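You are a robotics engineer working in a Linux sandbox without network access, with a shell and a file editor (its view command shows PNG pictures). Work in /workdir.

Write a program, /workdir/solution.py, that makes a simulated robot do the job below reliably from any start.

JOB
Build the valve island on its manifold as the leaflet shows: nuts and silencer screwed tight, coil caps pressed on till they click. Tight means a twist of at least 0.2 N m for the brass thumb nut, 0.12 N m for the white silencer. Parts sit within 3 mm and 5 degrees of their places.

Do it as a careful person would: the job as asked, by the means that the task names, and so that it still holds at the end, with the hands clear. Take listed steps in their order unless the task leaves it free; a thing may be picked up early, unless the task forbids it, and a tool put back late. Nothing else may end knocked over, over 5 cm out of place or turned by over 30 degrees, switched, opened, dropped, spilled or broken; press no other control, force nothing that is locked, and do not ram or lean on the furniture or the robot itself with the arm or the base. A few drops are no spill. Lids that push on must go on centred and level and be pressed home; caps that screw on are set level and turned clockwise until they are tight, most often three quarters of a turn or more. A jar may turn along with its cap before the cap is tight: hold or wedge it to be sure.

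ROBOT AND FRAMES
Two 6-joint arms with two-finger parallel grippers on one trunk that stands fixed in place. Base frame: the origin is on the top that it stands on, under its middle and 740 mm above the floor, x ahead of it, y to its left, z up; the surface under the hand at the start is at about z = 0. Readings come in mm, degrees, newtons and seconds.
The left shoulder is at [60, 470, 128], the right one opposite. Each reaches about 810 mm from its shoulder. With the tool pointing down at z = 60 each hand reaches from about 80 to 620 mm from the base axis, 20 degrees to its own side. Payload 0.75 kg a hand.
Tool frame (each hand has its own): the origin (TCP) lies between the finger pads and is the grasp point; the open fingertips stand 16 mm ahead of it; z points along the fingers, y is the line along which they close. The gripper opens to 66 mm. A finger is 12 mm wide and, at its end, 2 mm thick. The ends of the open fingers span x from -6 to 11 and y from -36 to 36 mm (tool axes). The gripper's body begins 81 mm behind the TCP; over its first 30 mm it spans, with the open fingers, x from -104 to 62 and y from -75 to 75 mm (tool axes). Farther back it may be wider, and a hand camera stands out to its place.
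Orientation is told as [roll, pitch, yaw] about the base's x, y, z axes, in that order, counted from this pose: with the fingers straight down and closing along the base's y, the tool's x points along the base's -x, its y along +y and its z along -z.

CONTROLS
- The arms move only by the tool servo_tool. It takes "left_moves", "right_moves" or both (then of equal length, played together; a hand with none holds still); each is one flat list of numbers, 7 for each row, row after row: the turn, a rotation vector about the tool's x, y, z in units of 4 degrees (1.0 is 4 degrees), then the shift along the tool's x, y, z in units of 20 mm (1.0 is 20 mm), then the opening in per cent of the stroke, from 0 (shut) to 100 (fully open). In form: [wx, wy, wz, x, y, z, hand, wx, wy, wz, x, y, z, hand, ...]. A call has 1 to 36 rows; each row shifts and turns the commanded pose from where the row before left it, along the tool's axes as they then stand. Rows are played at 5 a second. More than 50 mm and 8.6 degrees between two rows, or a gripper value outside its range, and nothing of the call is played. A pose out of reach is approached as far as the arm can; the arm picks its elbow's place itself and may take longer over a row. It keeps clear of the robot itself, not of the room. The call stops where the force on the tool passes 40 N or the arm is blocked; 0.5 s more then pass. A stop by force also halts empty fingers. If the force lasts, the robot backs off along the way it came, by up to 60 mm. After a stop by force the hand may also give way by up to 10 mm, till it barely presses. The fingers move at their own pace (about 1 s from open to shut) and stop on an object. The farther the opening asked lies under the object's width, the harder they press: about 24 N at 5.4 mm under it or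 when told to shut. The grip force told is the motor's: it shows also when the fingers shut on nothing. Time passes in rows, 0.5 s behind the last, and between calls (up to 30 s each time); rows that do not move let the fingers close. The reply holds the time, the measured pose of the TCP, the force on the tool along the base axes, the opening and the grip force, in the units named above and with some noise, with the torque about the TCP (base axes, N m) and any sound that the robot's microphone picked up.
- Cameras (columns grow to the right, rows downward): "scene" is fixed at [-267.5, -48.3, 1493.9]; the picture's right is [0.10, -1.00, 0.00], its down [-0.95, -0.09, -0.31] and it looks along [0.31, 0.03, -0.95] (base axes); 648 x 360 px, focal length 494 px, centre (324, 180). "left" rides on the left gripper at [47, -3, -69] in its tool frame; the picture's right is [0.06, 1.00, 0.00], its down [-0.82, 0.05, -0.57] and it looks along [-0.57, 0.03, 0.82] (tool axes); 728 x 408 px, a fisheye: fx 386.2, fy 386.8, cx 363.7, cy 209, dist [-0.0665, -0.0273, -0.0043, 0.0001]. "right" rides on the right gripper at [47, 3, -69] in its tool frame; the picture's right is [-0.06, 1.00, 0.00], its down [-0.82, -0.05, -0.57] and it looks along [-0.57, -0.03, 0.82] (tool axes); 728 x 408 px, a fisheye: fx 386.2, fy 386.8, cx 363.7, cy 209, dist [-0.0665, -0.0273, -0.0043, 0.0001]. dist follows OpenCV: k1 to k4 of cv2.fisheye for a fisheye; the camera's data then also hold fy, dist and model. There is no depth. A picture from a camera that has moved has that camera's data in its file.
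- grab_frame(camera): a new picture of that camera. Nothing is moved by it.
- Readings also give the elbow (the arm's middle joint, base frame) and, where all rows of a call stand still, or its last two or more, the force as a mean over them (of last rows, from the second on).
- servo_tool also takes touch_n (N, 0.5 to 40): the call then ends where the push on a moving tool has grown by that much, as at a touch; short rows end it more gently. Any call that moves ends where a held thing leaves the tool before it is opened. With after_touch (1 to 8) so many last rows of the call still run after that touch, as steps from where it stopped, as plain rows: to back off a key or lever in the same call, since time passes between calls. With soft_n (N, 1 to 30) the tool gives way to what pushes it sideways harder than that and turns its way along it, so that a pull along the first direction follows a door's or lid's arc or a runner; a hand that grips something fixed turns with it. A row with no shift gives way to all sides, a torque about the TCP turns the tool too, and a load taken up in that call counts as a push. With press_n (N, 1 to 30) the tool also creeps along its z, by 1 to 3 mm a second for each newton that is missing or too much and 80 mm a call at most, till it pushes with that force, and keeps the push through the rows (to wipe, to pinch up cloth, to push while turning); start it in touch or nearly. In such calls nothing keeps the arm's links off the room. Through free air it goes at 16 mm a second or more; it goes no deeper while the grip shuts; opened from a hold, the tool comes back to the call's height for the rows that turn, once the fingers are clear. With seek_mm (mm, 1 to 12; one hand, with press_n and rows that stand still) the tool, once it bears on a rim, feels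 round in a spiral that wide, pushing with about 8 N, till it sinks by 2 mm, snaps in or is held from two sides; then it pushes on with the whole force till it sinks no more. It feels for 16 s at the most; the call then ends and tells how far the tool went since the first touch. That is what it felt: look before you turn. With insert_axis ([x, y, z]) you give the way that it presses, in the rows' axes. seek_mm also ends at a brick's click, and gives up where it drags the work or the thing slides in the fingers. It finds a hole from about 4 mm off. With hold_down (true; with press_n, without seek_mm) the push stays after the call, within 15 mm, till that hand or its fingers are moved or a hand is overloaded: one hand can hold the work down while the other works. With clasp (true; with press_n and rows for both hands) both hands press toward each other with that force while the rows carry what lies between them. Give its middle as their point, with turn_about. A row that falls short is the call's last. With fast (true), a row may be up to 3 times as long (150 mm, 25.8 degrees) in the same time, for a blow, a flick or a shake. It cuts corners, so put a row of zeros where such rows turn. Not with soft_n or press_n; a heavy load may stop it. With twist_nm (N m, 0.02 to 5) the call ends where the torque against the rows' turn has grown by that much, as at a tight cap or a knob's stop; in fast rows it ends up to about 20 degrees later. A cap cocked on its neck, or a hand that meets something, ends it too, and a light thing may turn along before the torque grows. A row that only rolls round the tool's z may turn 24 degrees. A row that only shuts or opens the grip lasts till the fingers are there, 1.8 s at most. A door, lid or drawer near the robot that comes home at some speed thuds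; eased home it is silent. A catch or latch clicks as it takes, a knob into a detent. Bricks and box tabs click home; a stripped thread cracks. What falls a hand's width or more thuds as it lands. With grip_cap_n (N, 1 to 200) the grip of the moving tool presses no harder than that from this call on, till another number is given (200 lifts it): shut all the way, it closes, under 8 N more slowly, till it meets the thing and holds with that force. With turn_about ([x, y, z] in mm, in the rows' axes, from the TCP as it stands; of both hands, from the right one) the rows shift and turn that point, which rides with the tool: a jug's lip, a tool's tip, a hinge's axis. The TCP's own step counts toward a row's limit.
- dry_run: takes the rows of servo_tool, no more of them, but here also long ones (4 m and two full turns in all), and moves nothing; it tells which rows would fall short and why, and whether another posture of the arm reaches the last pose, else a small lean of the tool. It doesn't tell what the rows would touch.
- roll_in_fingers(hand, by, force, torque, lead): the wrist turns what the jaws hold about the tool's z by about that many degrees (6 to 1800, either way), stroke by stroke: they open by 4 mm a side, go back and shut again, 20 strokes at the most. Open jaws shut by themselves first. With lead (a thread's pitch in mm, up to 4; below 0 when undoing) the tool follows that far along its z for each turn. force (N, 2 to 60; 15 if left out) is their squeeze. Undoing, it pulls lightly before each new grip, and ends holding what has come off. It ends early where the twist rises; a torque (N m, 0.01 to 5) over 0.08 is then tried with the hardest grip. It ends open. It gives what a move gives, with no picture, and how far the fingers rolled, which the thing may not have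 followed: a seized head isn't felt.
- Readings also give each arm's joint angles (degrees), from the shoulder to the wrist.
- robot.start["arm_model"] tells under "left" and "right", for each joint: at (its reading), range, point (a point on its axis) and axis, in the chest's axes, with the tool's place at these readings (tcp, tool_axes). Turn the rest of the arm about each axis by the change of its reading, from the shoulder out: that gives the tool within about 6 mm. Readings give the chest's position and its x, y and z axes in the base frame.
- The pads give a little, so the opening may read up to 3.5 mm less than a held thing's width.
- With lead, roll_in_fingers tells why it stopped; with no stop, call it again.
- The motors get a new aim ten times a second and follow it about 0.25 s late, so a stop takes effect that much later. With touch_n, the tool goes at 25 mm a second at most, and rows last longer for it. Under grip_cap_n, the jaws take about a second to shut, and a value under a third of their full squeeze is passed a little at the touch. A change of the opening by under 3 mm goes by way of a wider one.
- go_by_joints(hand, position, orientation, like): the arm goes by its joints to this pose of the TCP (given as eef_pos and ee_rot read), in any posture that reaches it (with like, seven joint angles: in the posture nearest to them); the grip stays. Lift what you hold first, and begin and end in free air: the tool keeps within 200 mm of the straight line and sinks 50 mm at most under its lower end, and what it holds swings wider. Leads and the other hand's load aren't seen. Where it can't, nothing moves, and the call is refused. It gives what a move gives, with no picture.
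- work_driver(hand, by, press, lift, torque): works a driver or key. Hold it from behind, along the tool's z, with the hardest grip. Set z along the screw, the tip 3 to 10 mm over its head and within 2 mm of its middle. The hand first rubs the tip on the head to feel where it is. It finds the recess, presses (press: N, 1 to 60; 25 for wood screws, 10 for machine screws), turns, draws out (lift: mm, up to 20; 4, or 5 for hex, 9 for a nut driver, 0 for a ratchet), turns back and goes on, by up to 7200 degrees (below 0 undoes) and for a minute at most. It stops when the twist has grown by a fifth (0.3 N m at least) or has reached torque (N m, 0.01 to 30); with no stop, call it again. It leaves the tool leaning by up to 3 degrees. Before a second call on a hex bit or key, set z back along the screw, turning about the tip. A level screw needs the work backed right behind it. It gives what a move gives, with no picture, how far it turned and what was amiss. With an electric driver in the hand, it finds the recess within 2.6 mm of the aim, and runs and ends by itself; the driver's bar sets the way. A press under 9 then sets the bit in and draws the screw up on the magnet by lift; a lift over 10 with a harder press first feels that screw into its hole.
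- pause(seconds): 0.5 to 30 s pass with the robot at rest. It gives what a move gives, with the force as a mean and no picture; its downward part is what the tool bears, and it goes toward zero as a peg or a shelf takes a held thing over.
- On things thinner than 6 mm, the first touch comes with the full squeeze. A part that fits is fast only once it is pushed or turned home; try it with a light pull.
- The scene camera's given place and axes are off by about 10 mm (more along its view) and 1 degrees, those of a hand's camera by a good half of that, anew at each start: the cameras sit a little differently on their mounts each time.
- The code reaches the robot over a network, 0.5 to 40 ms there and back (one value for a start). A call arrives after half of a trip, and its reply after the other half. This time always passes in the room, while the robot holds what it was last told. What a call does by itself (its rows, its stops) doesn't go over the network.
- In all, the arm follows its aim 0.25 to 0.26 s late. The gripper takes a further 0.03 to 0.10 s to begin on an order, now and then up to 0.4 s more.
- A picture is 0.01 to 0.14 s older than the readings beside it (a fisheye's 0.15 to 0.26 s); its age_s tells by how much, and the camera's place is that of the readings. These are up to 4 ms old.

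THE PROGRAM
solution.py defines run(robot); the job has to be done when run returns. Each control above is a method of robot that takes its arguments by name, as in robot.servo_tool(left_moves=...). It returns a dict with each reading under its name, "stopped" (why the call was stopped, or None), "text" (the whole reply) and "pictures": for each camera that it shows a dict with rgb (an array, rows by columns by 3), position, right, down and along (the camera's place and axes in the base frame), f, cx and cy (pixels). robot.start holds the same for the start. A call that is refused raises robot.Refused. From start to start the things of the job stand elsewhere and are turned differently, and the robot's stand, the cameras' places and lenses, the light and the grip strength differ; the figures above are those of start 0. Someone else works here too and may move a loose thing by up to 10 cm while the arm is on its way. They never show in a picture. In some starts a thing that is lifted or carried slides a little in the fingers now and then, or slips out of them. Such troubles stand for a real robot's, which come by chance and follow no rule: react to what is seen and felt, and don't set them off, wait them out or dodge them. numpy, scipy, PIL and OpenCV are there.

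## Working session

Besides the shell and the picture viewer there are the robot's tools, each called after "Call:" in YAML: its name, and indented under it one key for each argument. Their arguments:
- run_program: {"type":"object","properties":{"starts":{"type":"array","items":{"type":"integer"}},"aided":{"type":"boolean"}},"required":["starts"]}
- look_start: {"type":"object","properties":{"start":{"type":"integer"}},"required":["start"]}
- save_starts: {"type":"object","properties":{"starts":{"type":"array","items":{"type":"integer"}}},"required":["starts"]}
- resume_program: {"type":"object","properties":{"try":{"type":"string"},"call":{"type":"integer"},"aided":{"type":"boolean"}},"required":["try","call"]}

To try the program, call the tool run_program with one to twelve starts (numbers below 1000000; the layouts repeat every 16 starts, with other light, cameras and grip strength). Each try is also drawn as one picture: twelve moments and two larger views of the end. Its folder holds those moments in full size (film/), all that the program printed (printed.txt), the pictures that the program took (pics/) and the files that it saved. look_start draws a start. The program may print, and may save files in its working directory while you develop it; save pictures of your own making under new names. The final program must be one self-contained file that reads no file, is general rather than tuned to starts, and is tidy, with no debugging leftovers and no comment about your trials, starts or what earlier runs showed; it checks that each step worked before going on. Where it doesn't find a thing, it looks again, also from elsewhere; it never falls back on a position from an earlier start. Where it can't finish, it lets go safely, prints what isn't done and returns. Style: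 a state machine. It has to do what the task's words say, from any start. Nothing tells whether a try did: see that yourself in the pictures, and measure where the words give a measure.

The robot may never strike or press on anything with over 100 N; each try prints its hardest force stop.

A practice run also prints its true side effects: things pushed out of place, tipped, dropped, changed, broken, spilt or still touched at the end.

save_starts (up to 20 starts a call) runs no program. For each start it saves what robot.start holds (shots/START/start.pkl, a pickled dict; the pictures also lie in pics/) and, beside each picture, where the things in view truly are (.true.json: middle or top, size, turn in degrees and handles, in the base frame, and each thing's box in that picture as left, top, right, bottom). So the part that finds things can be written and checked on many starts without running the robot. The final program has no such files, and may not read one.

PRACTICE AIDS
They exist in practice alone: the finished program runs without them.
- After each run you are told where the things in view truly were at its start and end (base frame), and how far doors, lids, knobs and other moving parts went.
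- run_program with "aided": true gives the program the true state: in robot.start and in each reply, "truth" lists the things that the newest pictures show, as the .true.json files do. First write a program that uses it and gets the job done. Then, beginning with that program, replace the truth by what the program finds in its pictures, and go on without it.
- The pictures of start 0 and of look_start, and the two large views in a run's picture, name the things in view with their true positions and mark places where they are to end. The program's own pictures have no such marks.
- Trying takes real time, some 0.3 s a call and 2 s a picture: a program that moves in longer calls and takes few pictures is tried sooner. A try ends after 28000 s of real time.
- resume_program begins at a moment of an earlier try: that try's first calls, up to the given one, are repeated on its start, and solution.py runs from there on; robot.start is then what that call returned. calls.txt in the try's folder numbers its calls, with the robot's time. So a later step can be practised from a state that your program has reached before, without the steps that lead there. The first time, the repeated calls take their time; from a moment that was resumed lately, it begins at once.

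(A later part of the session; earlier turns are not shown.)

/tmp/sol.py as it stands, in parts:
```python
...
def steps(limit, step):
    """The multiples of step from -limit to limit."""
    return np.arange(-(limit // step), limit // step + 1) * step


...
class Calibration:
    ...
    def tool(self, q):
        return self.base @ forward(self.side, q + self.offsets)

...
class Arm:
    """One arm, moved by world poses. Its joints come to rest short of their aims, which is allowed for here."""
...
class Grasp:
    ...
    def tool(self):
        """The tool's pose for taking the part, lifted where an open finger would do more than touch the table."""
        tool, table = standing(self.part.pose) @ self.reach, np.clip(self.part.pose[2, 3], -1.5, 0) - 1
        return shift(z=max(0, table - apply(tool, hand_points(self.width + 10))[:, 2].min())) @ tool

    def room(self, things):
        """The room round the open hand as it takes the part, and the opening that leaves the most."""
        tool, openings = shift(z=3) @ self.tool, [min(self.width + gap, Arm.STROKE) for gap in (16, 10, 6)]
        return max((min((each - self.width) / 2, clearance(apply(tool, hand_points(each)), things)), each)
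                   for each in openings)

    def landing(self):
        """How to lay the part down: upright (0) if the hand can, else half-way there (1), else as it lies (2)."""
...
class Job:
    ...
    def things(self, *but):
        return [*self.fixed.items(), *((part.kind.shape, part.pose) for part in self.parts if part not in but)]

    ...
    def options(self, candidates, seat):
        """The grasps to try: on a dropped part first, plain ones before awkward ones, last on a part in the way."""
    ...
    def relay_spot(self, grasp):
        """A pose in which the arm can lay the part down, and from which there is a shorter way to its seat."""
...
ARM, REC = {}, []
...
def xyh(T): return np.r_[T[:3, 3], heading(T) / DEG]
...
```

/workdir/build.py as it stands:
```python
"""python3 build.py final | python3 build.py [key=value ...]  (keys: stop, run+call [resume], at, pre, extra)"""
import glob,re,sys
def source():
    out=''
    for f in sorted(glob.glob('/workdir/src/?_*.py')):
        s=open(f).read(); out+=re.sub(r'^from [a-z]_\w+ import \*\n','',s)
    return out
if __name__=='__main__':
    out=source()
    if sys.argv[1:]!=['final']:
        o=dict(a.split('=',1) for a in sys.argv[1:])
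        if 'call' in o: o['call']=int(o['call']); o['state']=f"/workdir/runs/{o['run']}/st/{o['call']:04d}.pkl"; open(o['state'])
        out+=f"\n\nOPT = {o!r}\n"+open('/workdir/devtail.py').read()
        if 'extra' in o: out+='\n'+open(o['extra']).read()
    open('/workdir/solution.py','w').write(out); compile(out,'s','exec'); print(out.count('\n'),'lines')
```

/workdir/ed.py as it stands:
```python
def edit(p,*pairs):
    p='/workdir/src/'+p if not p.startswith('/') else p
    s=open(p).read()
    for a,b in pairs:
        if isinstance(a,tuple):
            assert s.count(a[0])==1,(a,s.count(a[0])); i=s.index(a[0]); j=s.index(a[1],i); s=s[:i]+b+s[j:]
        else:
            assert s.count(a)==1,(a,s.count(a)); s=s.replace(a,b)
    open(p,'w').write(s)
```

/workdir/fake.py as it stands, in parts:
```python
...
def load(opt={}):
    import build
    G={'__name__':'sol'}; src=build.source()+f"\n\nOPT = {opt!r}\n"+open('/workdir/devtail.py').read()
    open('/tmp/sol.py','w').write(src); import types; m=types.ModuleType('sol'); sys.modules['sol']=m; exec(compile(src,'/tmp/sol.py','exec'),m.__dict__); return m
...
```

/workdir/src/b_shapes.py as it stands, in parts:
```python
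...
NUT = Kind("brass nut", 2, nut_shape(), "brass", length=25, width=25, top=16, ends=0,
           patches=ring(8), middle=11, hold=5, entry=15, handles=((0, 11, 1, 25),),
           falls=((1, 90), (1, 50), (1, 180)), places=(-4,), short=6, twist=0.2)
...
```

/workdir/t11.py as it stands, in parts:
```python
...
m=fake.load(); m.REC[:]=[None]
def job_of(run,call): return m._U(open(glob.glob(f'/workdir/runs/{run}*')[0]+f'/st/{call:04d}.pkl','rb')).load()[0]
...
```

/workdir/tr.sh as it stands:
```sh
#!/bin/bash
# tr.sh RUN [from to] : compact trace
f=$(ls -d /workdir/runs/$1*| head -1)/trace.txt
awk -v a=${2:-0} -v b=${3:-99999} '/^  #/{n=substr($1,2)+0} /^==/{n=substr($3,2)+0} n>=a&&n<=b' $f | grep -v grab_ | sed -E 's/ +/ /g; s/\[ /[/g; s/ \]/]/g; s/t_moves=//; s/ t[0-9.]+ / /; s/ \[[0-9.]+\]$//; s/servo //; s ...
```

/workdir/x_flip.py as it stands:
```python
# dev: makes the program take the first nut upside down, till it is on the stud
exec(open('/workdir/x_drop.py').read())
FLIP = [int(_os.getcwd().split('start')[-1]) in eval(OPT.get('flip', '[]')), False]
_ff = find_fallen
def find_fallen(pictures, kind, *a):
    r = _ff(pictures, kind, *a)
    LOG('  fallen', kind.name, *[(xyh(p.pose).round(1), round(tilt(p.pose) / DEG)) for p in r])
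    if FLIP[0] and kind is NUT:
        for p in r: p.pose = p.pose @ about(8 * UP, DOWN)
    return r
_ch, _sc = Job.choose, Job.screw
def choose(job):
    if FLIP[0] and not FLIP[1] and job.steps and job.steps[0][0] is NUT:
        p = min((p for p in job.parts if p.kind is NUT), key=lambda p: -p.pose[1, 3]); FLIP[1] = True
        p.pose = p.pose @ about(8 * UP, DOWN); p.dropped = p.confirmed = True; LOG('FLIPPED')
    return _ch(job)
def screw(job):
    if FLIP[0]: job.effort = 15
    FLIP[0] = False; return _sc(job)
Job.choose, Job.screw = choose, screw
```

Call:
run_program:
  starts: [144,146,151,155,156,157]
  aided: true

```text
start 144: the program ran to its end; ended at 1458 s after 673 calls; force stops 0; side effects: none; picture: runs/029_start144/film.png
truly, at the start (base frame, mm): green seal plate middle [330.0, 339.0, 16.0], turned -90.0 degrees; blue valve middle [70.0, 313.0, 32.0], turned 109.0 degrees; black coil middle [291.0, -343.0, 15.0], turned 10.0 degrees; green seal plate middle [330.0, 283.0, 16.0], turned -90.0 degrees; silver valve middle [227.0, 413.0, 32.0], turned 80.0 degrees; black coil middle [493.0, -496.0, 15.0], turned -58.0 degrees; green seal plate middle [330.0, 227.0, 16.0], turned -90.0 degrees; silver valve middle [441.0, 239.0, 32.0], turned -48.0 degrees; black coil middle [389.0, -185.0, 15.0], turned -174.0 degrees; green seal plate middle [330.0, 171.0, 16.0], turned -90.0 degrees; blue valve middle [174.0, 288.0, 32.0], turned -130.0 degrees; black coil middle [339.0, -256.0, 15.0], turned 134.0 degrees; clamp bar middle [140.0, -10.0, 10.0], turned -112.0 degrees; yellow coil cap middle [44.0, -281.0, 7.0], turned -60.0 degrees; yellow coil cap middle [479.0, -297.0, 7.0], turned -78.0 degrees; yellow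 coil cap middle [204.0, -302.0, 7.0], turned 70.0 degrees
truly, at the end (base frame, mm): green seal plate middle [330.0, 339.0, 16.0], turned -90.0 degrees; blue valve middle [70.0, 313.0, 32.0], turned 109.0 degrees; black coil middle [291.0, -343.0, 15.0], turned 10.0 degrees; green seal plate middle [330.0, 283.0, 16.0], turned -90.0 degrees; silver valve middle [227.0, 413.0, 32.0], turned 80.0 degrees; black coil middle [493.0, -496.0, 15.0], turned -58.0 degrees; green seal plate middle [330.0, 227.0, 16.0], turned -90.0 degrees; silver valve middle [441.0, 239.0, 32.0], turned -48.0 degrees; black coil middle [389.0, -185.0, 15.0], turned -174.0 degrees; green seal plate middle [330.0, 171.0, 16.0], turned -90.0 degrees; blue valve middle [174.0, 288.0, 32.0], turned -130.0 degrees; black coil middle [339.0, -256.0, 15.0], turned 134.0 degrees; clamp bar middle [248.0, -56.0, 63.0], turned -90.0 degrees; yellow coil cap middle [44.0, -281.0, 7.0], turned -60.0 degrees; yellow coil cap middle [479.0, -297.0, 7.0], turned -78.0 degrees; yellow coil cap middle [204.0, -302.0, 7.0], turned 70.0 degrees
The brass nut does not take the thread.
The valve island is built.
real 1861 cpu 82 calls 673

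start 146: the program ran to its end; ended at 931 s after 471 calls; force stops 0; side effects: none; picture: runs/029_start146/film.png
truly, at the start (base frame, mm): green seal plate middle [428.0, 386.0, 16.0], turned -89.0 degrees; blue valve middle [453.0, 495.0, 32.0], turned -131.0 degrees; black coil middle [303.0, -382.0, 15.0], turned -57.0 degrees; green seal plate middle [431.0, 329.0, 16.0], turned -90.0 degrees; silver valve middle [191.0, 391.0, 32.0], turned -59.0 degrees; black coil middle [413.0, -287.0, 15.0], turned 29.0 degrees; green seal plate middle [430.0, 271.0, 16.0], turned -86.0 degrees; silver valve middle [163.0, 182.0, 32.0], turned 83.0 degrees; black coil middle [110.0, -77.0, 15.0], turned -3.0 degrees; green seal plate middle [430.0, 221.0, 16.0], turned -90.0 degrees; blue valve middle [244.0, 291.0, 32.0], turned -47.0 degrees; black coil middle [557.0, -397.0, 15.0], turned 2.0 degrees; clamp bar middle [232.0, 14.0, 12.0], turned -88.0 degrees; yellow coil cap middle [231.0, -301.0, 7.0], turned -57.0 degrees; yellow coil cap middle [283.0, -141.0, 7.0], turned -69.0 degrees; yellow coil cap middle [388.0, -346.0, 7.0], turned 55.0 degrees
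truly, at the end (base frame, mm): green seal plate middle [428.0, 386.0, 16.0], turned -89.0 degrees; blue valve middle [453.0, 495.0, 32.0], turned -131.0 degrees; black coil middle [303.0, -382.0, 15.0], turned -57.0 degrees; green seal plate middle [431.0, 329.0, 16.0], turned -90.0 degrees; silver valve middle [191.0, 391.0, 32.0], turned -59.0 degrees; black coil middle [413.0, -287.0, 15.0], turned 29.0 degrees; green seal plate middle [430.0, 271.0, 16.0], turned -86.0 degrees; silver valve middle [163.0, 182.0, 32.0], turned 83.0 degrees; black coil middle [110.0, -77.0, 15.0], turned -3.0 degrees; green seal plate middle [430.0, 221.0, 16.0], turned -90.0 degrees; blue valve middle [244.0, 291.0, 32.0], turned -47.0 degrees; black coil middle [557.0, -397.0, 15.0], turned 2.0 degrees; clamp bar middle [348.0, -6.0, 63.0], turned -90.0 degrees; yellow coil cap middle [231.0, -301.0, 7.0], turned -57.0 degrees; yellow coil cap middle [283.0, -141.0, 7.0], turned -69.0 degrees; yellow coil cap middle [388.0, -346.0, 7.0], turned 55.0 degrees
The brass nut does not take the thread.
The valve island is built.
real 1220 cpu 40 calls 471

start 151: the program ran to its end; ended at 728 s after 382 calls; force stops 0; side effects: none; picture: runs/029_start151/film.png
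truly, at the start (base frame, mm): green seal plate middle [380.0, 389.0, 16.0], turned -90.0 degrees; blue valve middle [100.0, 56.0, 32.0], turned -140.0 degrees; black coil middle [207.0, -499.0, 15.0], turned 46.0 degrees; green seal plate middle [379.0, 341.0, 16.0], turned -89.0 degrees; silver valve middle [259.0, 227.0, 32.0], turned -144.0 degrees; black coil middle [518.0, -185.0, 15.0], turned -123.0 degrees; green seal plate middle [377.0, 275.0, 16.0], turned -89.0 degrees; silver valve middle [75.0, 170.0, 32.0], turned -117.0 degrees; black coil middle [243.0, -252.0, 15.0], turned -12.0 degrees; green seal plate middle [380.0, 221.0, 16.0], turned -90.0 degrees; blue valve middle [282.0, 442.0, 32.0], turned 31.0 degrees; black coil middle [266.0, -373.0, 15.0], turned -64.0 degrees; clamp bar middle [197.0, -6.0, 12.0], turned -88.0 degrees; yellow coil cap middle [388.0, -273.0, 7.0], turned 82.0 degrees; yellow coil cap middle [108.0, -210.0, 7.0], turned 53.0 degrees; yellow coil cap middle [236.0, -314.0, 7.0], turned -124.0 degrees
truly, at the end (base frame, mm): green seal plate middle [380.0, 389.0, 16.0], turned -90.0 degrees; blue valve middle [100.0, 56.0, 32.0], turned -140.0 degrees; black coil middle [207.0, -499.0, 15.0], turned 46.0 degrees; green seal plate middle [379.0, 341.0, 16.0], turned -89.0 degrees; silver valve middle [254.0, 231.0, 32.0], turned -146.0 degrees; black coil middle [518.0, -185.0, 15.0], turned -123.0 degrees; green seal plate middle [377.0, 275.0, 16.0], turned -89.0 degrees; silver valve middle [75.0, 170.0, 32.0], turned -117.0 degrees; black coil middle [243.0, -252.0, 15.0], turned -12.0 degrees; green seal plate middle [380.0, 221.0, 16.0], turned -90.0 degrees; blue valve middle [282.0, 442.0, 32.0],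 turned 31.0 degrees; black coil middle [266.0, -373.0, 15.0], turned -64.0 degrees; clamp bar middle [298.0, -6.0, 63.0], turned -90.0 degrees; yellow coil cap middle [388.0, -273.0, 7.0], turned 82.0 degrees; yellow coil cap middle [108.0, -210.0, 7.0], turned 53.0 degrees; yellow coil cap middle [236.0, -314.0, 7.0], turned -124.0 degrees
Trouble: stopped in row 3 (right hand): the held thing left the tool; the commanded pose is now the measured one
The valve island is built.
real 939 cpu 100 calls 382

start 155: the program ran to its end; ended at 977 s after 561 calls; force stops 0; side effects: none; picture: runs/029_start155/film.png
truly, at the start (base frame, mm): green seal plate middle [430.0, 339.0, 16.0], turned -90.0 degrees; blue valve middle [330.0, 382.0, 32.0], turned 84.0 degrees; black coil middle [275.0, -358.0, 15.0], turned 158.0 degrees; green seal plate middle [430.0, 283.0, 16.0], turned -90.0 degrees; silver valve middle [457.0, 50.0, 32.0], turned -70.0 degrees; black coil middle [449.0, -170.0, 15.0], turned 118.0 degrees; green seal plate middle [430.0, 227.0, 16.0], turned -90.0 degrees; silver valve middle [277.0, 261.0, 32.0], turned 69.0 degrees; black coil middle [403.0, -300.0, 15.0], turned 119.0 degrees; green seal plate middle [430.0, 171.0, 16.0], turned -90.0 degrees; blue valve middle [578.0, 220.0, 32.0], turned -102.0 degrees; black coil middle [543.0, -510.0, 15.0], turned -31.0 degrees; clamp bar middle [281.0, -129.0, 6.0], turned -72.0 degrees; yellow coil cap middle [323.0, -470.0, 7.0], turned -88.0 degrees; yellow coil cap middle [351.0, -401.0, 7.0], turned 151.0 degrees; yellow coil cap middle [104.0, -267.0, 7.0], turned 135.0 degrees
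truly, at the end (base frame, mm): green seal plate middle [430.0, 339.0, 16.0], turned -90.0 degrees; blue valve middle [330.0, 382.0, 32.0], turned 84.0 degrees; black coil middle [275.0, -358.0, 15.0], turned 158.0 degrees; green seal plate middle [430.0, 283.0, 16.0], turned -90.0 degrees; silver valve middle [457.0, 50.0, 32.0], turned -70.0 degrees; black coil middle [449.0, -170.0, 15.0], turned 118.0 degrees; green seal plate middle [430.0, 227.0, 16.0], turned -90.0 degrees; silver valve middle [277.0, 261.0, 32.0], turned 69.0 degrees; black coil middle [369.0, -262.0, 15.0], turned 142.0 degrees; green seal plate middle [430.0, 171.0, 16.0], turned -90.0 degrees; blue valve middle [578.0, 220.0, 32.0], turned -102.0 degrees; black coil middle [543.0, -510.0, 15.0], turned -31.0 degrees; clamp bar middle [281.0, -129.0, 6.0], turned -72.0 degrees; yellow coil cap middle [323.0, -470.0, 7.0], turned -88.0 degrees; yellow coil cap middle [351.0, -401.0, 7.0], turned 151.0 degrees; yellow coil cap middle [104.0, -267.0, 7.0], turned 135.0 degrees
Trouble: injected: the held thing left the tool
Trouble: injected: the held thing left the tool
Trouble: the fingers missed the brass nut
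Trouble: injected: the held thing left the tool
Trouble: injected: the held thing left the tool
Trouble: injected: the held thing left the tool
The brass nut does not sit on its seat.
Trouble: injected: the held thing left the tool
Trouble: injected: the held thing left the tool
Trouble: injected: the held thing left the tool
The valve island is built.
real 1269 cpu 115 calls 561

start 156: the program ran to its end; ended at 393 s after 236 calls; force stops 0; side effects: none; picture: runs/029_start156/film.png
truly, at the start (base frame, mm): green seal plate middle [430.0, 439.0, 16.0], turned -90.0 degrees; blue valve middle [266.0, 210.0, 32.0], turned 164.0 degrees; black coil middle [286.0, -281.0, 15.0], turned -72.0 degrees; green seal plate middle [430.0, 383.0, 16.0], turned -90.0 degrees; silver valve middle [201.0, 400.0, 32.0], turned -85.0 degrees; black coil middle [463.0, -217.0, 15.0], turned 114.0 degrees; green seal plate middle [430.0, 327.0, 16.0], turned -90.0 degrees; silver valve middle [462.0, 172.0, 32.0], turned 162.0 degrees; black coil middle [327.0, -357.0, 15.0], turned 67.0 degrees; green seal plate middle [432.0, 274.0, 16.0], turned -89.0 degrees; blue valve middle [571.0, 340.0, 32.0], turned 115.0 degrees; black coil middle [288.0, -181.0, 15.0], turned -115.0 degrees; clamp bar middle [201.0, 59.0, 4.0], turned -82.0 degrees; yellow coil cap middle [390.0, -358.0, 7.0], turned -15.0 degrees; yellow coil cap middle [451.0, 38.0, 7.0], turned -16.0 degrees; yellow coil cap middle [484.0, -270.0, 7.0], turned 129.0 degrees
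truly, at the end (base frame, mm): green seal plate middle [430.0, 439.0, 16.0], turned -90.0 degrees; blue valve middle [266.0, 210.0, 32.0], turned 164.0 degrees; black coil middle [286.0, -281.0, 15.0], turned -72.0 degrees; green seal plate middle [430.0, 383.0, 16.0], turned -90.0 degrees; silver valve middle [201.0, 400.0, 32.0], turned -85.0 degrees; black coil middle [463.0, -217.0, 15.0], turned 114.0 degrees; green seal plate middle [430.0, 327.0, 16.0], turned -90.0 degrees; silver valve middle [462.0, 172.0, 32.0], turned 162.0 degrees; black coil middle [327.0, -357.0, 15.0], turned 67.0 degrees; green seal plate middle [432.0, 274.0, 16.0], turned -89.0 degrees; blue valve middle [571.0, 340.0, 32.0], turned 115.0 degrees; black coil middle [288.0, -181.0, 15.0], turned -115.0 degrees; clamp bar middle [200.0, 59.0, 4.0], turned -82.0 degrees; yellow coil cap middle [390.0, -358.0, 7.0], turned -15.0 degrees; yellow coil cap middle [451.0, 38.0, 7.0], turned -16.0 degrees; yellow coil cap middle [484.0, -270.0, 7.0], turned 129.0 degrees
Trouble: injected: the held thing left the tool
Trouble: injected: the held thing left the tool
Trouble: injected: the held thing left the tool
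The brass nut does not sit on its seat.
The valve island is built.
real 537 cpu 70 calls 236

start 157: the program ran to its end; ended at 637 s after 327 calls; force stops 0; side effects: vi nut1 on the floor; picture: runs/029_start157/film.png
truly, at the start (base frame, mm): green seal plate middle [380.0, 339.0, 16.0], turned -90.0 degrees; blue valve middle [237.0, 167.0, 32.0], turned -71.0 degrees; black coil middle [486.0, -412.0, 15.0], turned 3.0 degrees; green seal plate middle [380.0, 283.0, 16.0], turned -90.0 degrees; silver valve middle [101.0, 270.0, 32.0], turned -31.0 degrees; black coil middle [203.0, -373.0, 15.0], turned 112.0 degrees; green seal plate middle [379.0, 233.0, 16.0], turned -91.0 degrees; silver valve middle [527.0, 289.0, 32.0], turned -96.0 degrees; black coil middle [400.0, -141.0, 15.0], turned -59.0 degrees; green seal plate middle [381.0, 185.0, 16.0], turned -87.0 degrees; blue valve middle [237.0, 249.0, 32.0], turned -61.0 degrees; black coil middle [121.0, -271.0, 15.0], turned 81.0 degrees; clamp bar middle [195.0, -55.0, 12.0], turned -90.0 degrees; yellow coil cap middle [296.0, -265.0, 7.0], turned -9.0 degrees; yellow coil cap middle [384.0, -365.0, 7.0], turned 148.0 degrees; yellow coil cap middle [187.0, -261.0, 7.0], turned -43.0 degrees
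truly, at the end (base frame, mm): green seal plate middle [380.0, 339.0, 16.0], turned -90.0 degrees; blue valve middle [237.0, 167.0, 32.0], turned -71.0 degrees; black coil middle [486.0, -412.0, 15.0], turned 3.0 degrees; green seal plate middle [380.0, 283.0, 16.0], turned -90.0 degrees; silver valve middle [101.0, 270.0, 32.0], turned -31.0 degrees; black coil middle [203.0, -373.0, 15.0], turned 112.0 degrees; green seal plate middle [379.0, 233.0, 16.0], turned -91.0 degrees; silver valve middle [527.0, 289.0, 32.0], turned -96.0 degrees; black coil middle [400.0, -141.0, 15.0], turned -59.0 degrees; green seal plate middle [381.0, 185.0, 16.0], turned -87.0 degrees; blue valve middle [237.0, 249.0, 32.0], turned -61.0 degrees; black coil middle [121.0, -271.0, 15.0], turned 81.0 degrees; clamp bar middle [196.0, -55.0, 12.0], turned -90.0 degrees; yellow coil cap middle [296.0, -265.0, 7.0], turned -9.0 degrees; yellow coil cap middle [384.0, -365.0, 7.0], turned 148.0 degrees; yellow coil cap middle [187.0, -261.0, 7.0], turned -43.0 degrees
Trouble: injected: the held thing left the tool
Trouble: injected: the held thing left the tool
Trouble: injected: the held thing left the tool
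The brass nut does not sit on its seat.
Trouble: no brass nut can be taken
Trouble: no brass nut can be taken
Trouble: no brass nut can be taken
Trouble: no brass nut can be taken
Trouble: no brass nut can be taken
Trouble: no brass nut can be taken
Trouble: no brass nut can be taken
Not done: brass nut
real 904 cpu 156 calls 327
```

```bash
cd /workdir; for r in 144 146 151; do echo "--- $r"; grep -E '^(==|!!|FLIP|DROP|  fallen)' runs/029_start$r/trace.txt | sed -E 's/ +/ /g; s/real [0-9]+ cpu [0-9]+ //; s/brass nut\[[^]]*\] part//' | cut -c1-100 | awk '/FLIPPED/{f=1} f' | paste -sd'|' | cut -c1-3000; done
```

```text
--- 144
FLIPPED|== choose @133  |== approach @134  [-230.44 -42.24 14.19 -180. ]|== pick @137  [-230.21 -42.32 17.89 180. ]|== put_down @145  [-230.21 -42.32 17.89 180. ]|== search @152  [-156.37 150.39 12.55 -150.12]| fallen brass nut (array([-154.2, 150.1, 13. , -152.2]), 89)|== choose @166  [-162.16 163.93 13.29 27.79]|== approach @167  [-162.16 163.93 13.29 27.79]|== pick @172  [-164.57 168.65 13.2 28.88]|== put_down @180  [-164.57 168.65 13.2 28.88]|== search @186  [-219.01 -95.43 0. 29.88]| fallen brass nut (array([-218.8, -94.6, -0.1, 75.4]), 2)|== choose @201  [-218.79 -95.08 15.86 -104.64]|== approach @202  [-218.79 -95.08 15.86 -104.64]|== pick @207  [-218.41 -96.58 18.44 -104.64]|== put_down @215  [-218.41 -96.58 18.44 -104.64]|== search @221  [-108.84 167.04 12.55 -90.76]| fallen brass nut (array([-88.6, 166.8, 11.8, -91.8]), 92)|== choose @233  [-104.57 167.03 11.33 88.17]|== approach @234  [-104.57 167.03 11.33 88.17]|== pick @237  [-110.43 165.58 13.46 88.32]|== put_down @244  [-110.43 165.58 13.46 88.32]|== search @251  [-97.15 170.65 12.55 0.06]| fallen brass nut (array([-96.7, 152.2, 13. , 3.2]), 86)|== choose @264  [ -97.14 168.14 14.11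 -176.77]|== approach @265  [ -97.14 168.14 14.11 -176.77]|== pick @268  [ -96.74 173.71 17.12 -177.79]|== put_down @276  [ -96.74 173.71 17.12 -177.79]|== search @282  [-98.17 169.04 0. 89.54]| fallen brass nut (array([-102.6, 167.3, 16.4, 44.2]), 176)|== choose @294  [-102.4 166.16 0.42 -135.84]|== approach @295  [-102.4 166.16 0.42 -135.84]|== pick @298  [-102.4 166.16 0.42 -135.84]|== mount @306  [-102.4 166.16 0.42 -135.84]|== screw @314  [-21.83 120.28 69.22 -0.21]|== tighten @399  [-21.83 120.28 69.22 -0.21]|== screw @420  [-21.83 120.28 69.22 -0.21]|== reverse @515  [-21.83 120.28 69.22 -0.21]|== choose @517  [-22. 120. 83. 180.]|== approach @518  [-22. 120. 83. 180.]|== pick @522  [-22.27 120.3 83.41 180. ]|== put_down @529  [-22.27 120.3 83.41 180. ]|== search @535  [-68.8 198.73 12.55 89.86]| fallen brass nut (array([-69.7, 195.5, 14.2, -90.9]), 90)|== choose @547  [-69.7 195.49 14.21 -90.94]|== approach @548  [-69.7 195.49 14.21 -90.94]|== pick @551  [-69.89 196.32 15.67 -90.64]|== put_down @558  [-69.89 196.32 15.67 -90.64]|== search @564  [-66.38 191.36 0. -30.04]| fallen brass nut (array([ -65.4, 190.9, -0.5, -106.3]), 2)|== choose @576  [ -65.37 190.91 -0.5 -106.25]|== approach @577  [ -65.37 190.91 -0.5 -106.25]|== pick @580  [ -64.76 190.63 -1.16 -106.26]|== mount @588  [ -64.76 190.63 -1.16 -106.26]|== screw @596  [-21.14 120.69 70.51 -0.36]|== tighten @648  [-21.14 120.69 70.51 -0.36]|== check @667  [-21.14 120.69 70.51 -0.36]|== choose @671 part |== finish @671 part 
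--- 146
FLIPPED|== choose @130  |== approach @131  [ 75. -200.68 15.24 -180. ]|== pick @136  [ 74.83 -201.29 17.35 -179.99]|== put_down @143  [ 74.83 -201.29 17.35 -179.99]|== search @149  [ -68.93 -199.84 12.55 -89.91]| fallen brass nut (array([ -47.1, -200.4, 12.9, -90.2]), 91)|== choose @161  [ -63.14 -200.47 12.7 89.82]|== approach @162  [ -63.14 -200.47 12.7 89.82]|== pick @165  [ -68.44 -200.47 14.27 90.39]|== put_down @172  [ -68.44 -200.47 14.27 90.39]|== search @178  [ -59.03 -198.86 0. 60.03]| fallen brass nut (array([ -56.5, -199.5, 15.6, 135.2]), 177)|== choose @190  [ -57.35 -199.75 -0.42 -44.77]|== approach @191  [ -57.35 -199.75 -0.42 -44.77]|== pick @194  [ -57.35 -199.75 -0.42 -44.77]|== put_down @201  [ -57.35 -199.75 -0.42 -44.77]|== search @207  [-185.56 -8.61 0. -0.03]| fallen brass nut (array([-186.7, -7.5, 15.7, 4.9]), 177)|== choose @219  [-186.91 -8.27 -0.26 -175.15]|== approach @220  [-186.91 -8.27 -0.26 -175.15]|== pick @225  [-186.91 -8.27 -0.26 -175.15]|== mount @232  [-186.91 -8.27 -0.26 -175.15]|== screw @240  [-21.23 119.94 65.2 0.28]|== reverse @330  [-21.23 119.94 65.2 0.28]|== choose @332  [-22. 120. 83. 180.]|== approach @333  [-22. 120. 83. 180.]|== pick @337  [ -22.59 121.15 82.86 -180. ]|== put_down @344  [ -22.59 121.15 82.86 -180. ]|== search @350  [-91.85 177.64 12.55 119.68]| fallen brass nut (array([-87.6, 176. , 13.2, 120.1]), 90)|== choose @362  [-87.64 175.96 13.22 120.08]|== approach @363  [-87.64 175.96 13.22 120.08]|== pick @366  [-87.65 175.95 14.71 119.77]|== put_down @373  [-87.65 175.95 14.71 119.77]|== search @379  [-90.11 178.06 0. 120.04]| fallen brass nut (array([-88.1, 179.8, -0.9, 120. ]), 0)|== choose @391  [-88.14 179.84 -0.95 120.04]|== approach @392  [-88.14 179.84 -0.95 120.04]|== pick @395  [-89.04 179.69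 -2.37 120.04]|== mount @402  [-89.04 179.69 -2.37 120.04]|== screw @413  [-21.86 119.86 70.47 -60.14]|== tighten @456  [-21.86 119.86 70.47 -60.14]|== check @465  [-21.86 119.86 70.47 -60.14]|== choose @469 part |== finish @469 part 
--- 151
FLIPPED|== choose @167  |== approach @168  [-206.18 -44.77 15.06 -180. ]|== pick @174  [-206.18 -44.77 15.06 -180. ]|== put_down @181  [-206.18 -44.77 15.06 -180. ]|!! put_down Trouble('stopped in row 3 (right hand): the held thing left the tool; the commanded pose|== recover @183  [-206.18 -44.77 15.06 -180. ]|== search @185  [-204.37 -46.59 0. 178.9 ]| fallen brass nut (array([-194.2, -41.4, -0.8, -162.8]), 0)|== choose @198  [-194.32 -41.47 15.19 17.17]|== approach @199  [-194.32 -41.47 15.19 17.17]|== pick @204  [-193.67 -42.06 15.7 17.17]|== put_down @211  [-193.67 -42.06 15.7 17.17]|== search @217  [-103.21 158.06 12.55 -29.44]| fallen brass nut (array([-97.5, 177.5, 13.2, -28.8]), 91)|== choose @229  [-105.26 163.54 12.93 151.17]|== approach @230  [-105.26 163.54 12.93 151.17]|== pick @233  [-105.26 158.78 15.55 151.2 ]|== put_down @240  [-105.26 158.78 15.55 151.2 ]|== search @246  [-106.9 176.04 0. 120.03]| fallen brass nut (array([ 24. , 249.7, 14.1, -86.6]), 61)|== search @258  [ 37.95 249.83 21.91 93.4 ]| fallen brass nut (array([ 91.7, 254.6, 18.3, -92.2]), 111)|== search @270  [ 76.85 254.55 12.46 87.84]| fallen brass nut (array([ 47.6, 322.8, 2.1, -91.9]), 83)|== search @282  [ 31.77 322.69 4.17 88.08]| fallen brass nut (array([ 51.4, 306.9, 4.9, 91.3]), 95)|== choose @294  [ 35.5 306.83 3.61 -88.67]|== approach @299  [-286.76 -76.15 0.59 -0. ]|== pick @302  [-286.83 -75.05 -1.86 -0. ]|== mount @310  [-286.83 -75.05 -1.86 -0. ]|== screw @319  [-20.19 119.19 72.02 119.7 ]|== tighten @363  [-20.19 119.19 72.02 119.7 ]|==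 check @379  [-20.19 119.19 72.02 119.7 ]|== choose @380 part |== finish @380 part 
```

```bash
cd /workdir; for r in 155 156 157; do echo "--- $r"; grep -E '^(==|!!|FLIP|DROP|  fallen)' runs/029_start$r/trace.txt | sed -E 's/ +/ /g; s/real [0-9]+ cpu [0-9]+ //; s/brass nut\[[^]]*\] part//; s/injected: the held thing left the tool//; s/brass nut //' | grep -v -E '^== (recover|approach|choose)' | cut -c1-80 | paste -sd'|' | cut -c1-4500; done
```

```text
--- 155
== calibrate @0  |== survey @62  |== pick @104  [-208.56 -139.88 -2.15 -0. ]|== put_down @111  [-208.56 -139.88 -2.15 -0. ]|DROP 178.1 [-200.21 -88.36 23.55 -0.24]|!! put_down Trouble('')|== search @115  [-200.21 -88.49 0. -0.24]| fallen (array([-208.4, -137.9, -1. , -0. ]), 0)|== pick @132  [-207.91 -138.2 -1.35 -0. ]|== put_down @139  [-207.91 -138.2 -1.35 -0. ]|DROP 218.6 [-195.92 5.32 23.76 0.15]|!! put_down Trouble('')|== search @143  [-195.79 5.62 0. 0.15]| fallen (array([-203.3, -83.5, 12. , -2.2]), 86)|== pick @160  [-203.3 -83.43 14.46 -2.17]|== put_down @167  [-203.3 -83.43 14.46 -2.17]|== search @173  [-193.87 -64.7 0. 30.24]| fallen (array([-193.2, -66.6, 15.3, 89.6]), 177)|== pick @189  [-193.21 -66.59 15.29 89.56]|!! pick Trouble('the fingers missed the brass nut')|== search @198  [-192.85 -66.81 0. 89.12]| fallen (array([-281.4, -96.4, 15.4, -61.6]), 179)|== search @211  [-281.38 -96.38 15.38 -61.6 ]| fallen (array([-281.3, -95.8, 15.2, 174.8]), 178)|== pick @227  [-280.94 -95.97 13.89 174.83]|== put_down @234  [-280.94 -95.97 13.89 174.83]|== search @240  [-244.58 -55.32 12.55 89.82]| fallen (array([-244.9, -55.1, 10.7, 93. ]), 88)|== pick @256  [-244.92 -55.09 10.68 92.98]|== put_down @264  [-244.92 -55.09 10.68 92.98]|== search @270  [-218.15 -32.05 0. 0.24]| fallen (array([-215.4, -30. , -1.2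, 34.3]), 2)|== pick @288  [-215.24 -29.48 -0.92 34.31]|== mount @298  [-215.24 -29.48 -0.92 34.31]|DROP 526.6 [-92.95 63.41 25.91 124.75]|!! mount Trouble('')|== search @302  [-93.02 63.12 0. 124.66]| fallen (array([-122.5, 39.4, 10.1, 0. ]), 0)|== pick @319  [-122.3 39.37 9.68 0. ]|== mount @326  [-122.3 39.37 9.68 0. ]|DROP 569.9 [-58.58 90.72 64.93 -0.2 ]|!! mount Trouble('')|== search @330  [-58.48 90.58 0. -0.2 ]| fallen (array([-92.9, 60.9, 3.4, -85.2]), 41)|== pick @349  [ 95.44 -244.24 -1.11 -0. ]|== mount @357  [ 95.44 -244.24 -1.11 -0. ]|DROP 622.0 [ -23.29 -120.85 98.79 0.08]|!! mount Trouble('')|== check @361  [ -23.09 -120.85 98.99 0.08]|== search @368  [ -23.09 -120.85 98.99 0.08]| fallen (array([ 20.8, -158.5, -0.3, -0. ]), 0)|== pick @385  [ 21.82 -158.92 -0.61 -0. ]|== put_down @393  [ 21.82 -158.92 -0.61 -0. ]|DROP 675.2 [ 19.3 -163.59 46.97 -5.53]|!! put_down Trouble('')|== search @397  [ 19.34 -163.58 0. -5.58]| fallen (array([ 92.3, -271. , 11.7, -38.2]), 77)|== pick @414  [ 93.36 -269.59 12.12 -38.72]|== put_down @421  [ 93.36 -269.59 12.12 -38.72]|== search @427  [ 78.73 -296.87 0. 60.04]| fallen (array([ 80.6, -297.6, 15.2, 105.2]), 177)|== pick @443  [ 80.06 -297.42 14.42 105.15]|== put_down @451  [ 80.06 -297.42 14.42 105.15]|== search @457  [ 77.94 -306.81 12.55 -175.67]| fallen (array([ 78.5, -305.8, 15. , 122.5]), 91)|== pick @473  [ 78.24 -304.9 15.41 143.61]|== put_down @480  [ 78.24 -304.9 15.41 143.61]|== search @486  [ 62.8 -296.83 0. 120.42]| fallen (array([ 64.2, -299.2, -1.2, 120.4]), 0)|== pick @502  [ 64.09 -298.36 -1.82 120.42]|== mount @509  [ 64.09 -298.36 -1.82 120.42]|DROP 892.4 [ 64.77 -299.05 26.98 119.9 ]|!! mount Trouble('')|== search @513  [ 64.75 -299.49 0. 119.9 ]| fallen (array([ 68.2, -296.6, -1. , 111.5]), 2)|== pick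 @530  [ 68.42 -296.28 -1.59 111.48]|== mount @537  [ 68.42 -296.28 -1.59 111.48]|DROP 936.2 [ 24.84 -210.07 26.19 55.31]|!! mount Trouble('')|== put_down @540  [ 68.42 -296.28 -1.59 111.48]|== search @546  [ 62.06 -295.65 0. 119.71]| fallen (array([ 62. , -296.9, -0.9, 119.7]), 0)|== finish @559 part 
--- 156
== calibrate @0  |== survey @62  |== pick @144  [ 75.33 -119.94 -3.3 -0. ]|== put_down @152  [ 75.33 -119.94 -3.3 -0. ]|DROP 248.8 [ 26.47 -105.41 60.84 -0.12]|!! put_down Trouble('')|== search @156  [ 25.82 -106.23 0. -0.13]| fallen (array([ 74.9, -122.3, -1.6, -35.7]), 5)|== pick @173  [ 72.55 -120.66 -2.33 -35.73]|== put_down @181  [ 72.55 -120.66 -2.33 -35.73]|DROP 301.2 [-27.1 -82.57 73.07 -13.73]|!! put_down Trouble('')|== search @185  [-27.35 -82.01 0. -13.73]| fallen (array([ 33.7, -104.2, 30.2, -162.2]), 2)|== pick @202  [ 32.61 -197.77 -3.18 -0. ]|== mount @210  [ 32.61 -197.77 -3.18 -0. ]|DROP 354.9 [ -23.67 -119.14 94.55 0.02]|!! mount Trouble('')|== check @214  [ -23.39 -119.01 94.93 0.01]|== search @221  [ -23.39 -119.01 94.93 0.01]| fallen (array([ 33.1, -105.2, 30.9, -0. ]), 0)|== finish @234 part 
--- 157
== calibrate @0  |== survey @62  |== pick @142  [-222.23 -109.94 -1.53 -0. ]|== mount @151  [-222.23 -109.94 -1.53 -0. ]|DROP 238.8 [-180.91 -67.81 62.94 15.96]|!! mount Trouble('')|== search @155  [-180.91 -67.95 0. 15.96]| fallen (array([-219.8, -107.9, -2.3, 27.6]), 1)|== pick @176  [-218.06 -108.56 -1.67 27.63]|== mount @185  [-218.06 -108.56 -1.67 27.63]|DROP 296.6 [-123.75 -2.38 35.46 70.62]|!! mount Trouble('')|== search @189  [-123.75 -2.38 0. 70.63]| fallen (array([ 16.1, 157.9, 41.2, -93.2]), 65)|== pick @208  [ 73.38 -252.14 -0.15 -0. ]|== mount @217  [ 73.38 -252.14 -0.15 -0. ]|DROP 356.4 [ -20.7 -120.28 97.96 -0.23]|!! mount Trouble('')|==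 check @221  [ -20.76 -120.48 98.35 -0.23]|== search @228  [ -20.76 -120.48 98.35 -0.23]| fallen (array([ 26.1, -159.5, 19.9, 106.6]), 128)|!! choose Trouble('no can be taken')|== search @243  [ 26.13 -159.55 19.94 106.64]| fallen (array([ 22.9, -162. , 12.3, 92.3]), 89)|!! choose Trouble('no can be taken')|== search @257  [ 22.85 -161.99 12.26 92.34]| fallen (array([ 45.2, -161.5, 13. , -87.8]), 90)|!! choose Trouble('no can be taken')|== search @271  [ 45.24 -161.53 12.96 -87.77]| fallen (array([ 44.6, -161.5, 13.4, -87.6]), 90)|!! choose Trouble('no can be taken')|== search @285  [ 44.63 -161.51 13.4 -87.55]| fallen (array([ 44.4, -161.1, 13.4, -87.1]), 90)|!! choose Trouble('no can be taken')|== search @299  [ 44.36 -161.09 13.39 -87.12]| fallen (array([ 23. , -162.2, 12.2, -70.9]), 88)|!! choose Trouble('no can be taken')|== search @313  [ 23. -162.16 12.22 -70.85]| fallen (array([ 22.9, -162.2, 12.2, 92.7]), 89)|!! choose Trouble('no can be taken')|== finish @325  [ 22.91 -162.22 12.23 92.74]
```

```bash
cd /workdir; export OMP_NUM_THREADS=1 OPENBLAS_NUM_THREADS=1; python3 - <<'E'
from ed import edit
edit('b_shapes.py',("entry=15, handles=((0, 11, 1, 25),),","entry=15, handles=((0, 11, 1, 25), (0, 8, 2, 16)),"))
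E
ls runs/029_start157/st | tr '\n' ' '; cat > t59.py <<'E'
from t11 import *
import time
m.QUIET[0]=1
for call in sys.argv[2:]:
  m.REC[:]=[None]; job=job_of(sys.argv[1],int(call)); m.REC[:]=[]
  m.Arm.admits=lambda *a:True
  t=time.time(); kind,seat=job.steps[0]
  for g in job.options([p for p in job.parts if p.kind is kind and not p.mounted],seat):
    s=job.relay_spot(g); print(call,m.xyh(g.part.pose),round(g.score,1),g.span,g.tool[:3,2],g.landing()[0],g.room(job.things(g.part)),s is not None,round(time.time()-t,1))
    if s is not None: break
E
grep -E '^== choose' runs/029_start157/trace.txt | cut -c1-20 | tr '\n' ' '; grep -E '^== choose' runs/029_start155/trace.txt | cut -c1-20 | tr '\n' ' '
```

```text
0000.pkl 0062.pkl 0138.pkl 0139.pkl 0142.pkl 0151.pkl 0153.pkl 0155.pkl 0170.pkl 0171.pkl 0176.pkl 0185.pkl 0187.pkl 0189.pkl 0204.pkl 0205.pkl 0208.pkl 0217.pkl 0219.pkl 0221.pkl 0228.pkl 0241.pkl 0243.pkl 0255.pkl 0257.pkl 0269.pkl 0271.pkl 0283.pkl 0285.pkl 0297.pkl 0299.pkl 0311.pkl 0313.pkl 0325.pkl == choose @138 real  == choose @170 real  == choose @204 real  == choose @241 real  == choose @255 real  == choose @269 real  == choose @283 real  == choose @297 real  == choose @311 real  == choose @325 real  == choose @100 real  == choose @128 real  == choose @156 real  == choose @185 real  == choose @223 real  == choose @252 real  == choose @282 real  == choose @315 real  == choose @343 real  == choose @381 real  == choose @410 real  == choose @439 real  == choose @469 real  == choose @498 real  == choose @526 real  == choose @559 real  
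```

```bash
cd /workdir; export OMP_NUM_THREADS=1 OPENBLAS_NUM_THREADS=1; python3 t59.py 029_start157 241 255 269; echo; python3 t59.py 029_start155 156 252 343 410; cat show.py; W=260 ./tr.sh 029_start157 186 204 | grep -v 'fit ' | head -30; python3 - <<'E'
import pickle,glob,sys
sys.path.insert(0,'/workdir')
from t11 import *
for f in sorted(glob.glob('/workdir/runs/029_start15[567]/drop*.pkl')):
    d=pickle.load(open(f,'rb')); B=d['base']
    t=[x for x in (d['truth'] or []) if 'nut' in str(x)]
    print(f[-25:],t)
    break
E
```

```text
241 [  26.13 -159.55   19.94  106.64] 1.4 16 [ 0.08  0.37 -0.92] 1 (5.0, 40) True 6.1
255 [  22.85 -161.99   12.26   92.34] 4.4 16 [-0.  0. -1.] 1 (np.float64(4.4784157252760455), 26) True 5.3
269 [  45.24 -161.53   12.96  -87.77] 6.0 16 [ 0. -0. -1.] 1 (np.float64(6.36296050544758), 32) True 2.3

156 [-203.27  -83.53   12.03   -2.24] 3.5 25 [-0.02 -0.5  -0.87] 0 (8.0, 45) True 1.5
252 [-244.92  -55.09   10.68   92.98] 3.2 25 [-0.61 -0.   -0.79] 0 (8.0, 45) True 1.5
343 [  95.92 -243.39   -1.2    -0.  ] 5.5 25 [ 0. -0. -1.] 0 (8.0, 41) True 0.4
410 [  92.3  -270.97   11.7   -38.24] -1.9 25 [-0.38 -0.48 -0.79] 0 (np.float64(3.2650655243394766), 45) True 1.0
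import sys,glob,cv2,numpy as np
run=glob.glob(f'/workdir/runs/{sys.argv[1]}*')[0]; ims=[]
sc=float(sys.argv[2]); 
for n in sys.argv[3:]:
    f=glob.glob(f'{run}/dbg/{int(n):04d}.jpg') if n[0]!='p' else glob.glob(f'{run}/pics/{int(n[1:]):03d}_*.png')
    im=cv2.imread(f[0]); im=cv2.resize(im,(int(728*sc),int(408*sc)),interpolation=cv2.INTER_AREA); ims.append(im)
k=max(1,int(1500//(728*sc)))
while len(ims)%k: ims.append(ims[0]*0)
cv2.imwrite('/workdir/v/a.png',np.vstack([np.hstack(ims[i:i+k]) for i in range(0,len(ims),k)]))
 #186 l 11 [-124.8 -0.8 57.4] e[-99.6 -120.8 -61.4] w0.0 g23.2 F[2.0, -9.5, -0.9] T0.04
DROP 296.6 brass nut [-123.75 -2.38 35.46 70.62]
 #187 go_by l [-124.8 -0.8 57.5] e[0. 0. 0.1] w0.0 g23.9 F[1.0, -5.1, -0.5] T0.03
!! mount Trouble('injected: the held thing left the tool')
== recover @187 brass nut[-22. 120.] part [-218.06 -108.56 -1.67 27.63]
 #188 l 3 [-124.8 -0.8 57.6] e[0. 0. 0.2] w8.1 g0.0 F[-0.5, -1.0, 0.9] T-0.02 ['heard: thud, thud']
 #189 l 8 [-125.1 -1. 100.8] e[-0.4 -0.2 3.4] w8.1 g0.1 F[-0.3, -1.8, -2.1] T-0.00
== search @189 brass nut[-22. 120.] part [-123.75 -2.38 0. 70.63]
 #190 l 2 [-125.1 -1.1 101.3] e[-0.4 -0.3 3.7] w8.1 g0.0 F[0.5, -1.7, -3.8] T-0.00
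 #191 l 18 [-61.2 462.9 273.9] e[-3. -1.5 3.6] w65.7 g0.0 F[-2.8, 1.1, -2.9] T-0.02
 #192 r 2 [-39.5 -359.9 273.9] e[0.7 -2.4 3.8] w66.1 g0.0 F[-0.4, 0.0, 0.0] T-0.03
 #193 r 15 [-180.4 5.6 120.7] e[-3.5 -0.1 -3.2] w66.1 g0.0 F[-1.0, -6.5, -1.3] T-0.03
 #195 r 2 [-180.4 5.7 120.8] e[-3.5 0. -3.1] w66.1 g0.0 F[-0.2, -6.9, -1.5] T0.02
 #196 r 27 [-73.7 -21.7 123.8] e[-0.9 -2.2 -0.1] w66.1 g0.0 F[-2.9, -5.3, -1.4] T-0.01
 #198 r 2 [-73.7 -21.5 123.9] e[-0.9 -2. -0.] w66.1 g0.1 F[-2.4, -5.2, -0.5] T0.02
 #199 r 9 [-119.1 -6.7 204.5] e[0.4 0.6 -1.7] w66.1 g0.0 F[-2.3, -8.8, -3.6] T0.06
 #201 r 2 [-119.1 -6.6 204.6] e[0.4 0.7 -1.6] w66.1 g0.0 F[-1.9, -8.3, -3.7] T0.00
 #202 r 13 [-127. -9. 204.] e[-0.1 -1. -2.2] w66.1 g0.1 F[0.5, 3.3, 3.2] T0.01
 fallen brass nut (array([16.1, 157.9, 41.2, -93.2]), 65)
== choose @204 brass nut[-22. -120.] part 
029_start155/drop0128.pkl []
```

```bash
cd /workdir; python3 build.py final; awk 'length>120' solution.py | wc -l; grep -n -E 'truth|open\(|pickle|import os' solution.py; cp solution.py old/final_030.py; cp -r src src_030
head -5 runs/029_start156/calls.txt | cut -c1-200; du -sh runs
```

```text
2089 lines
0
1 0.8 s go_by_joints
2 1.7 s servo_tool
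3 4.2 s servo_tool
4 5.2 s servo_tool
5 6.3 s servo_tool
8.5G	runs
```

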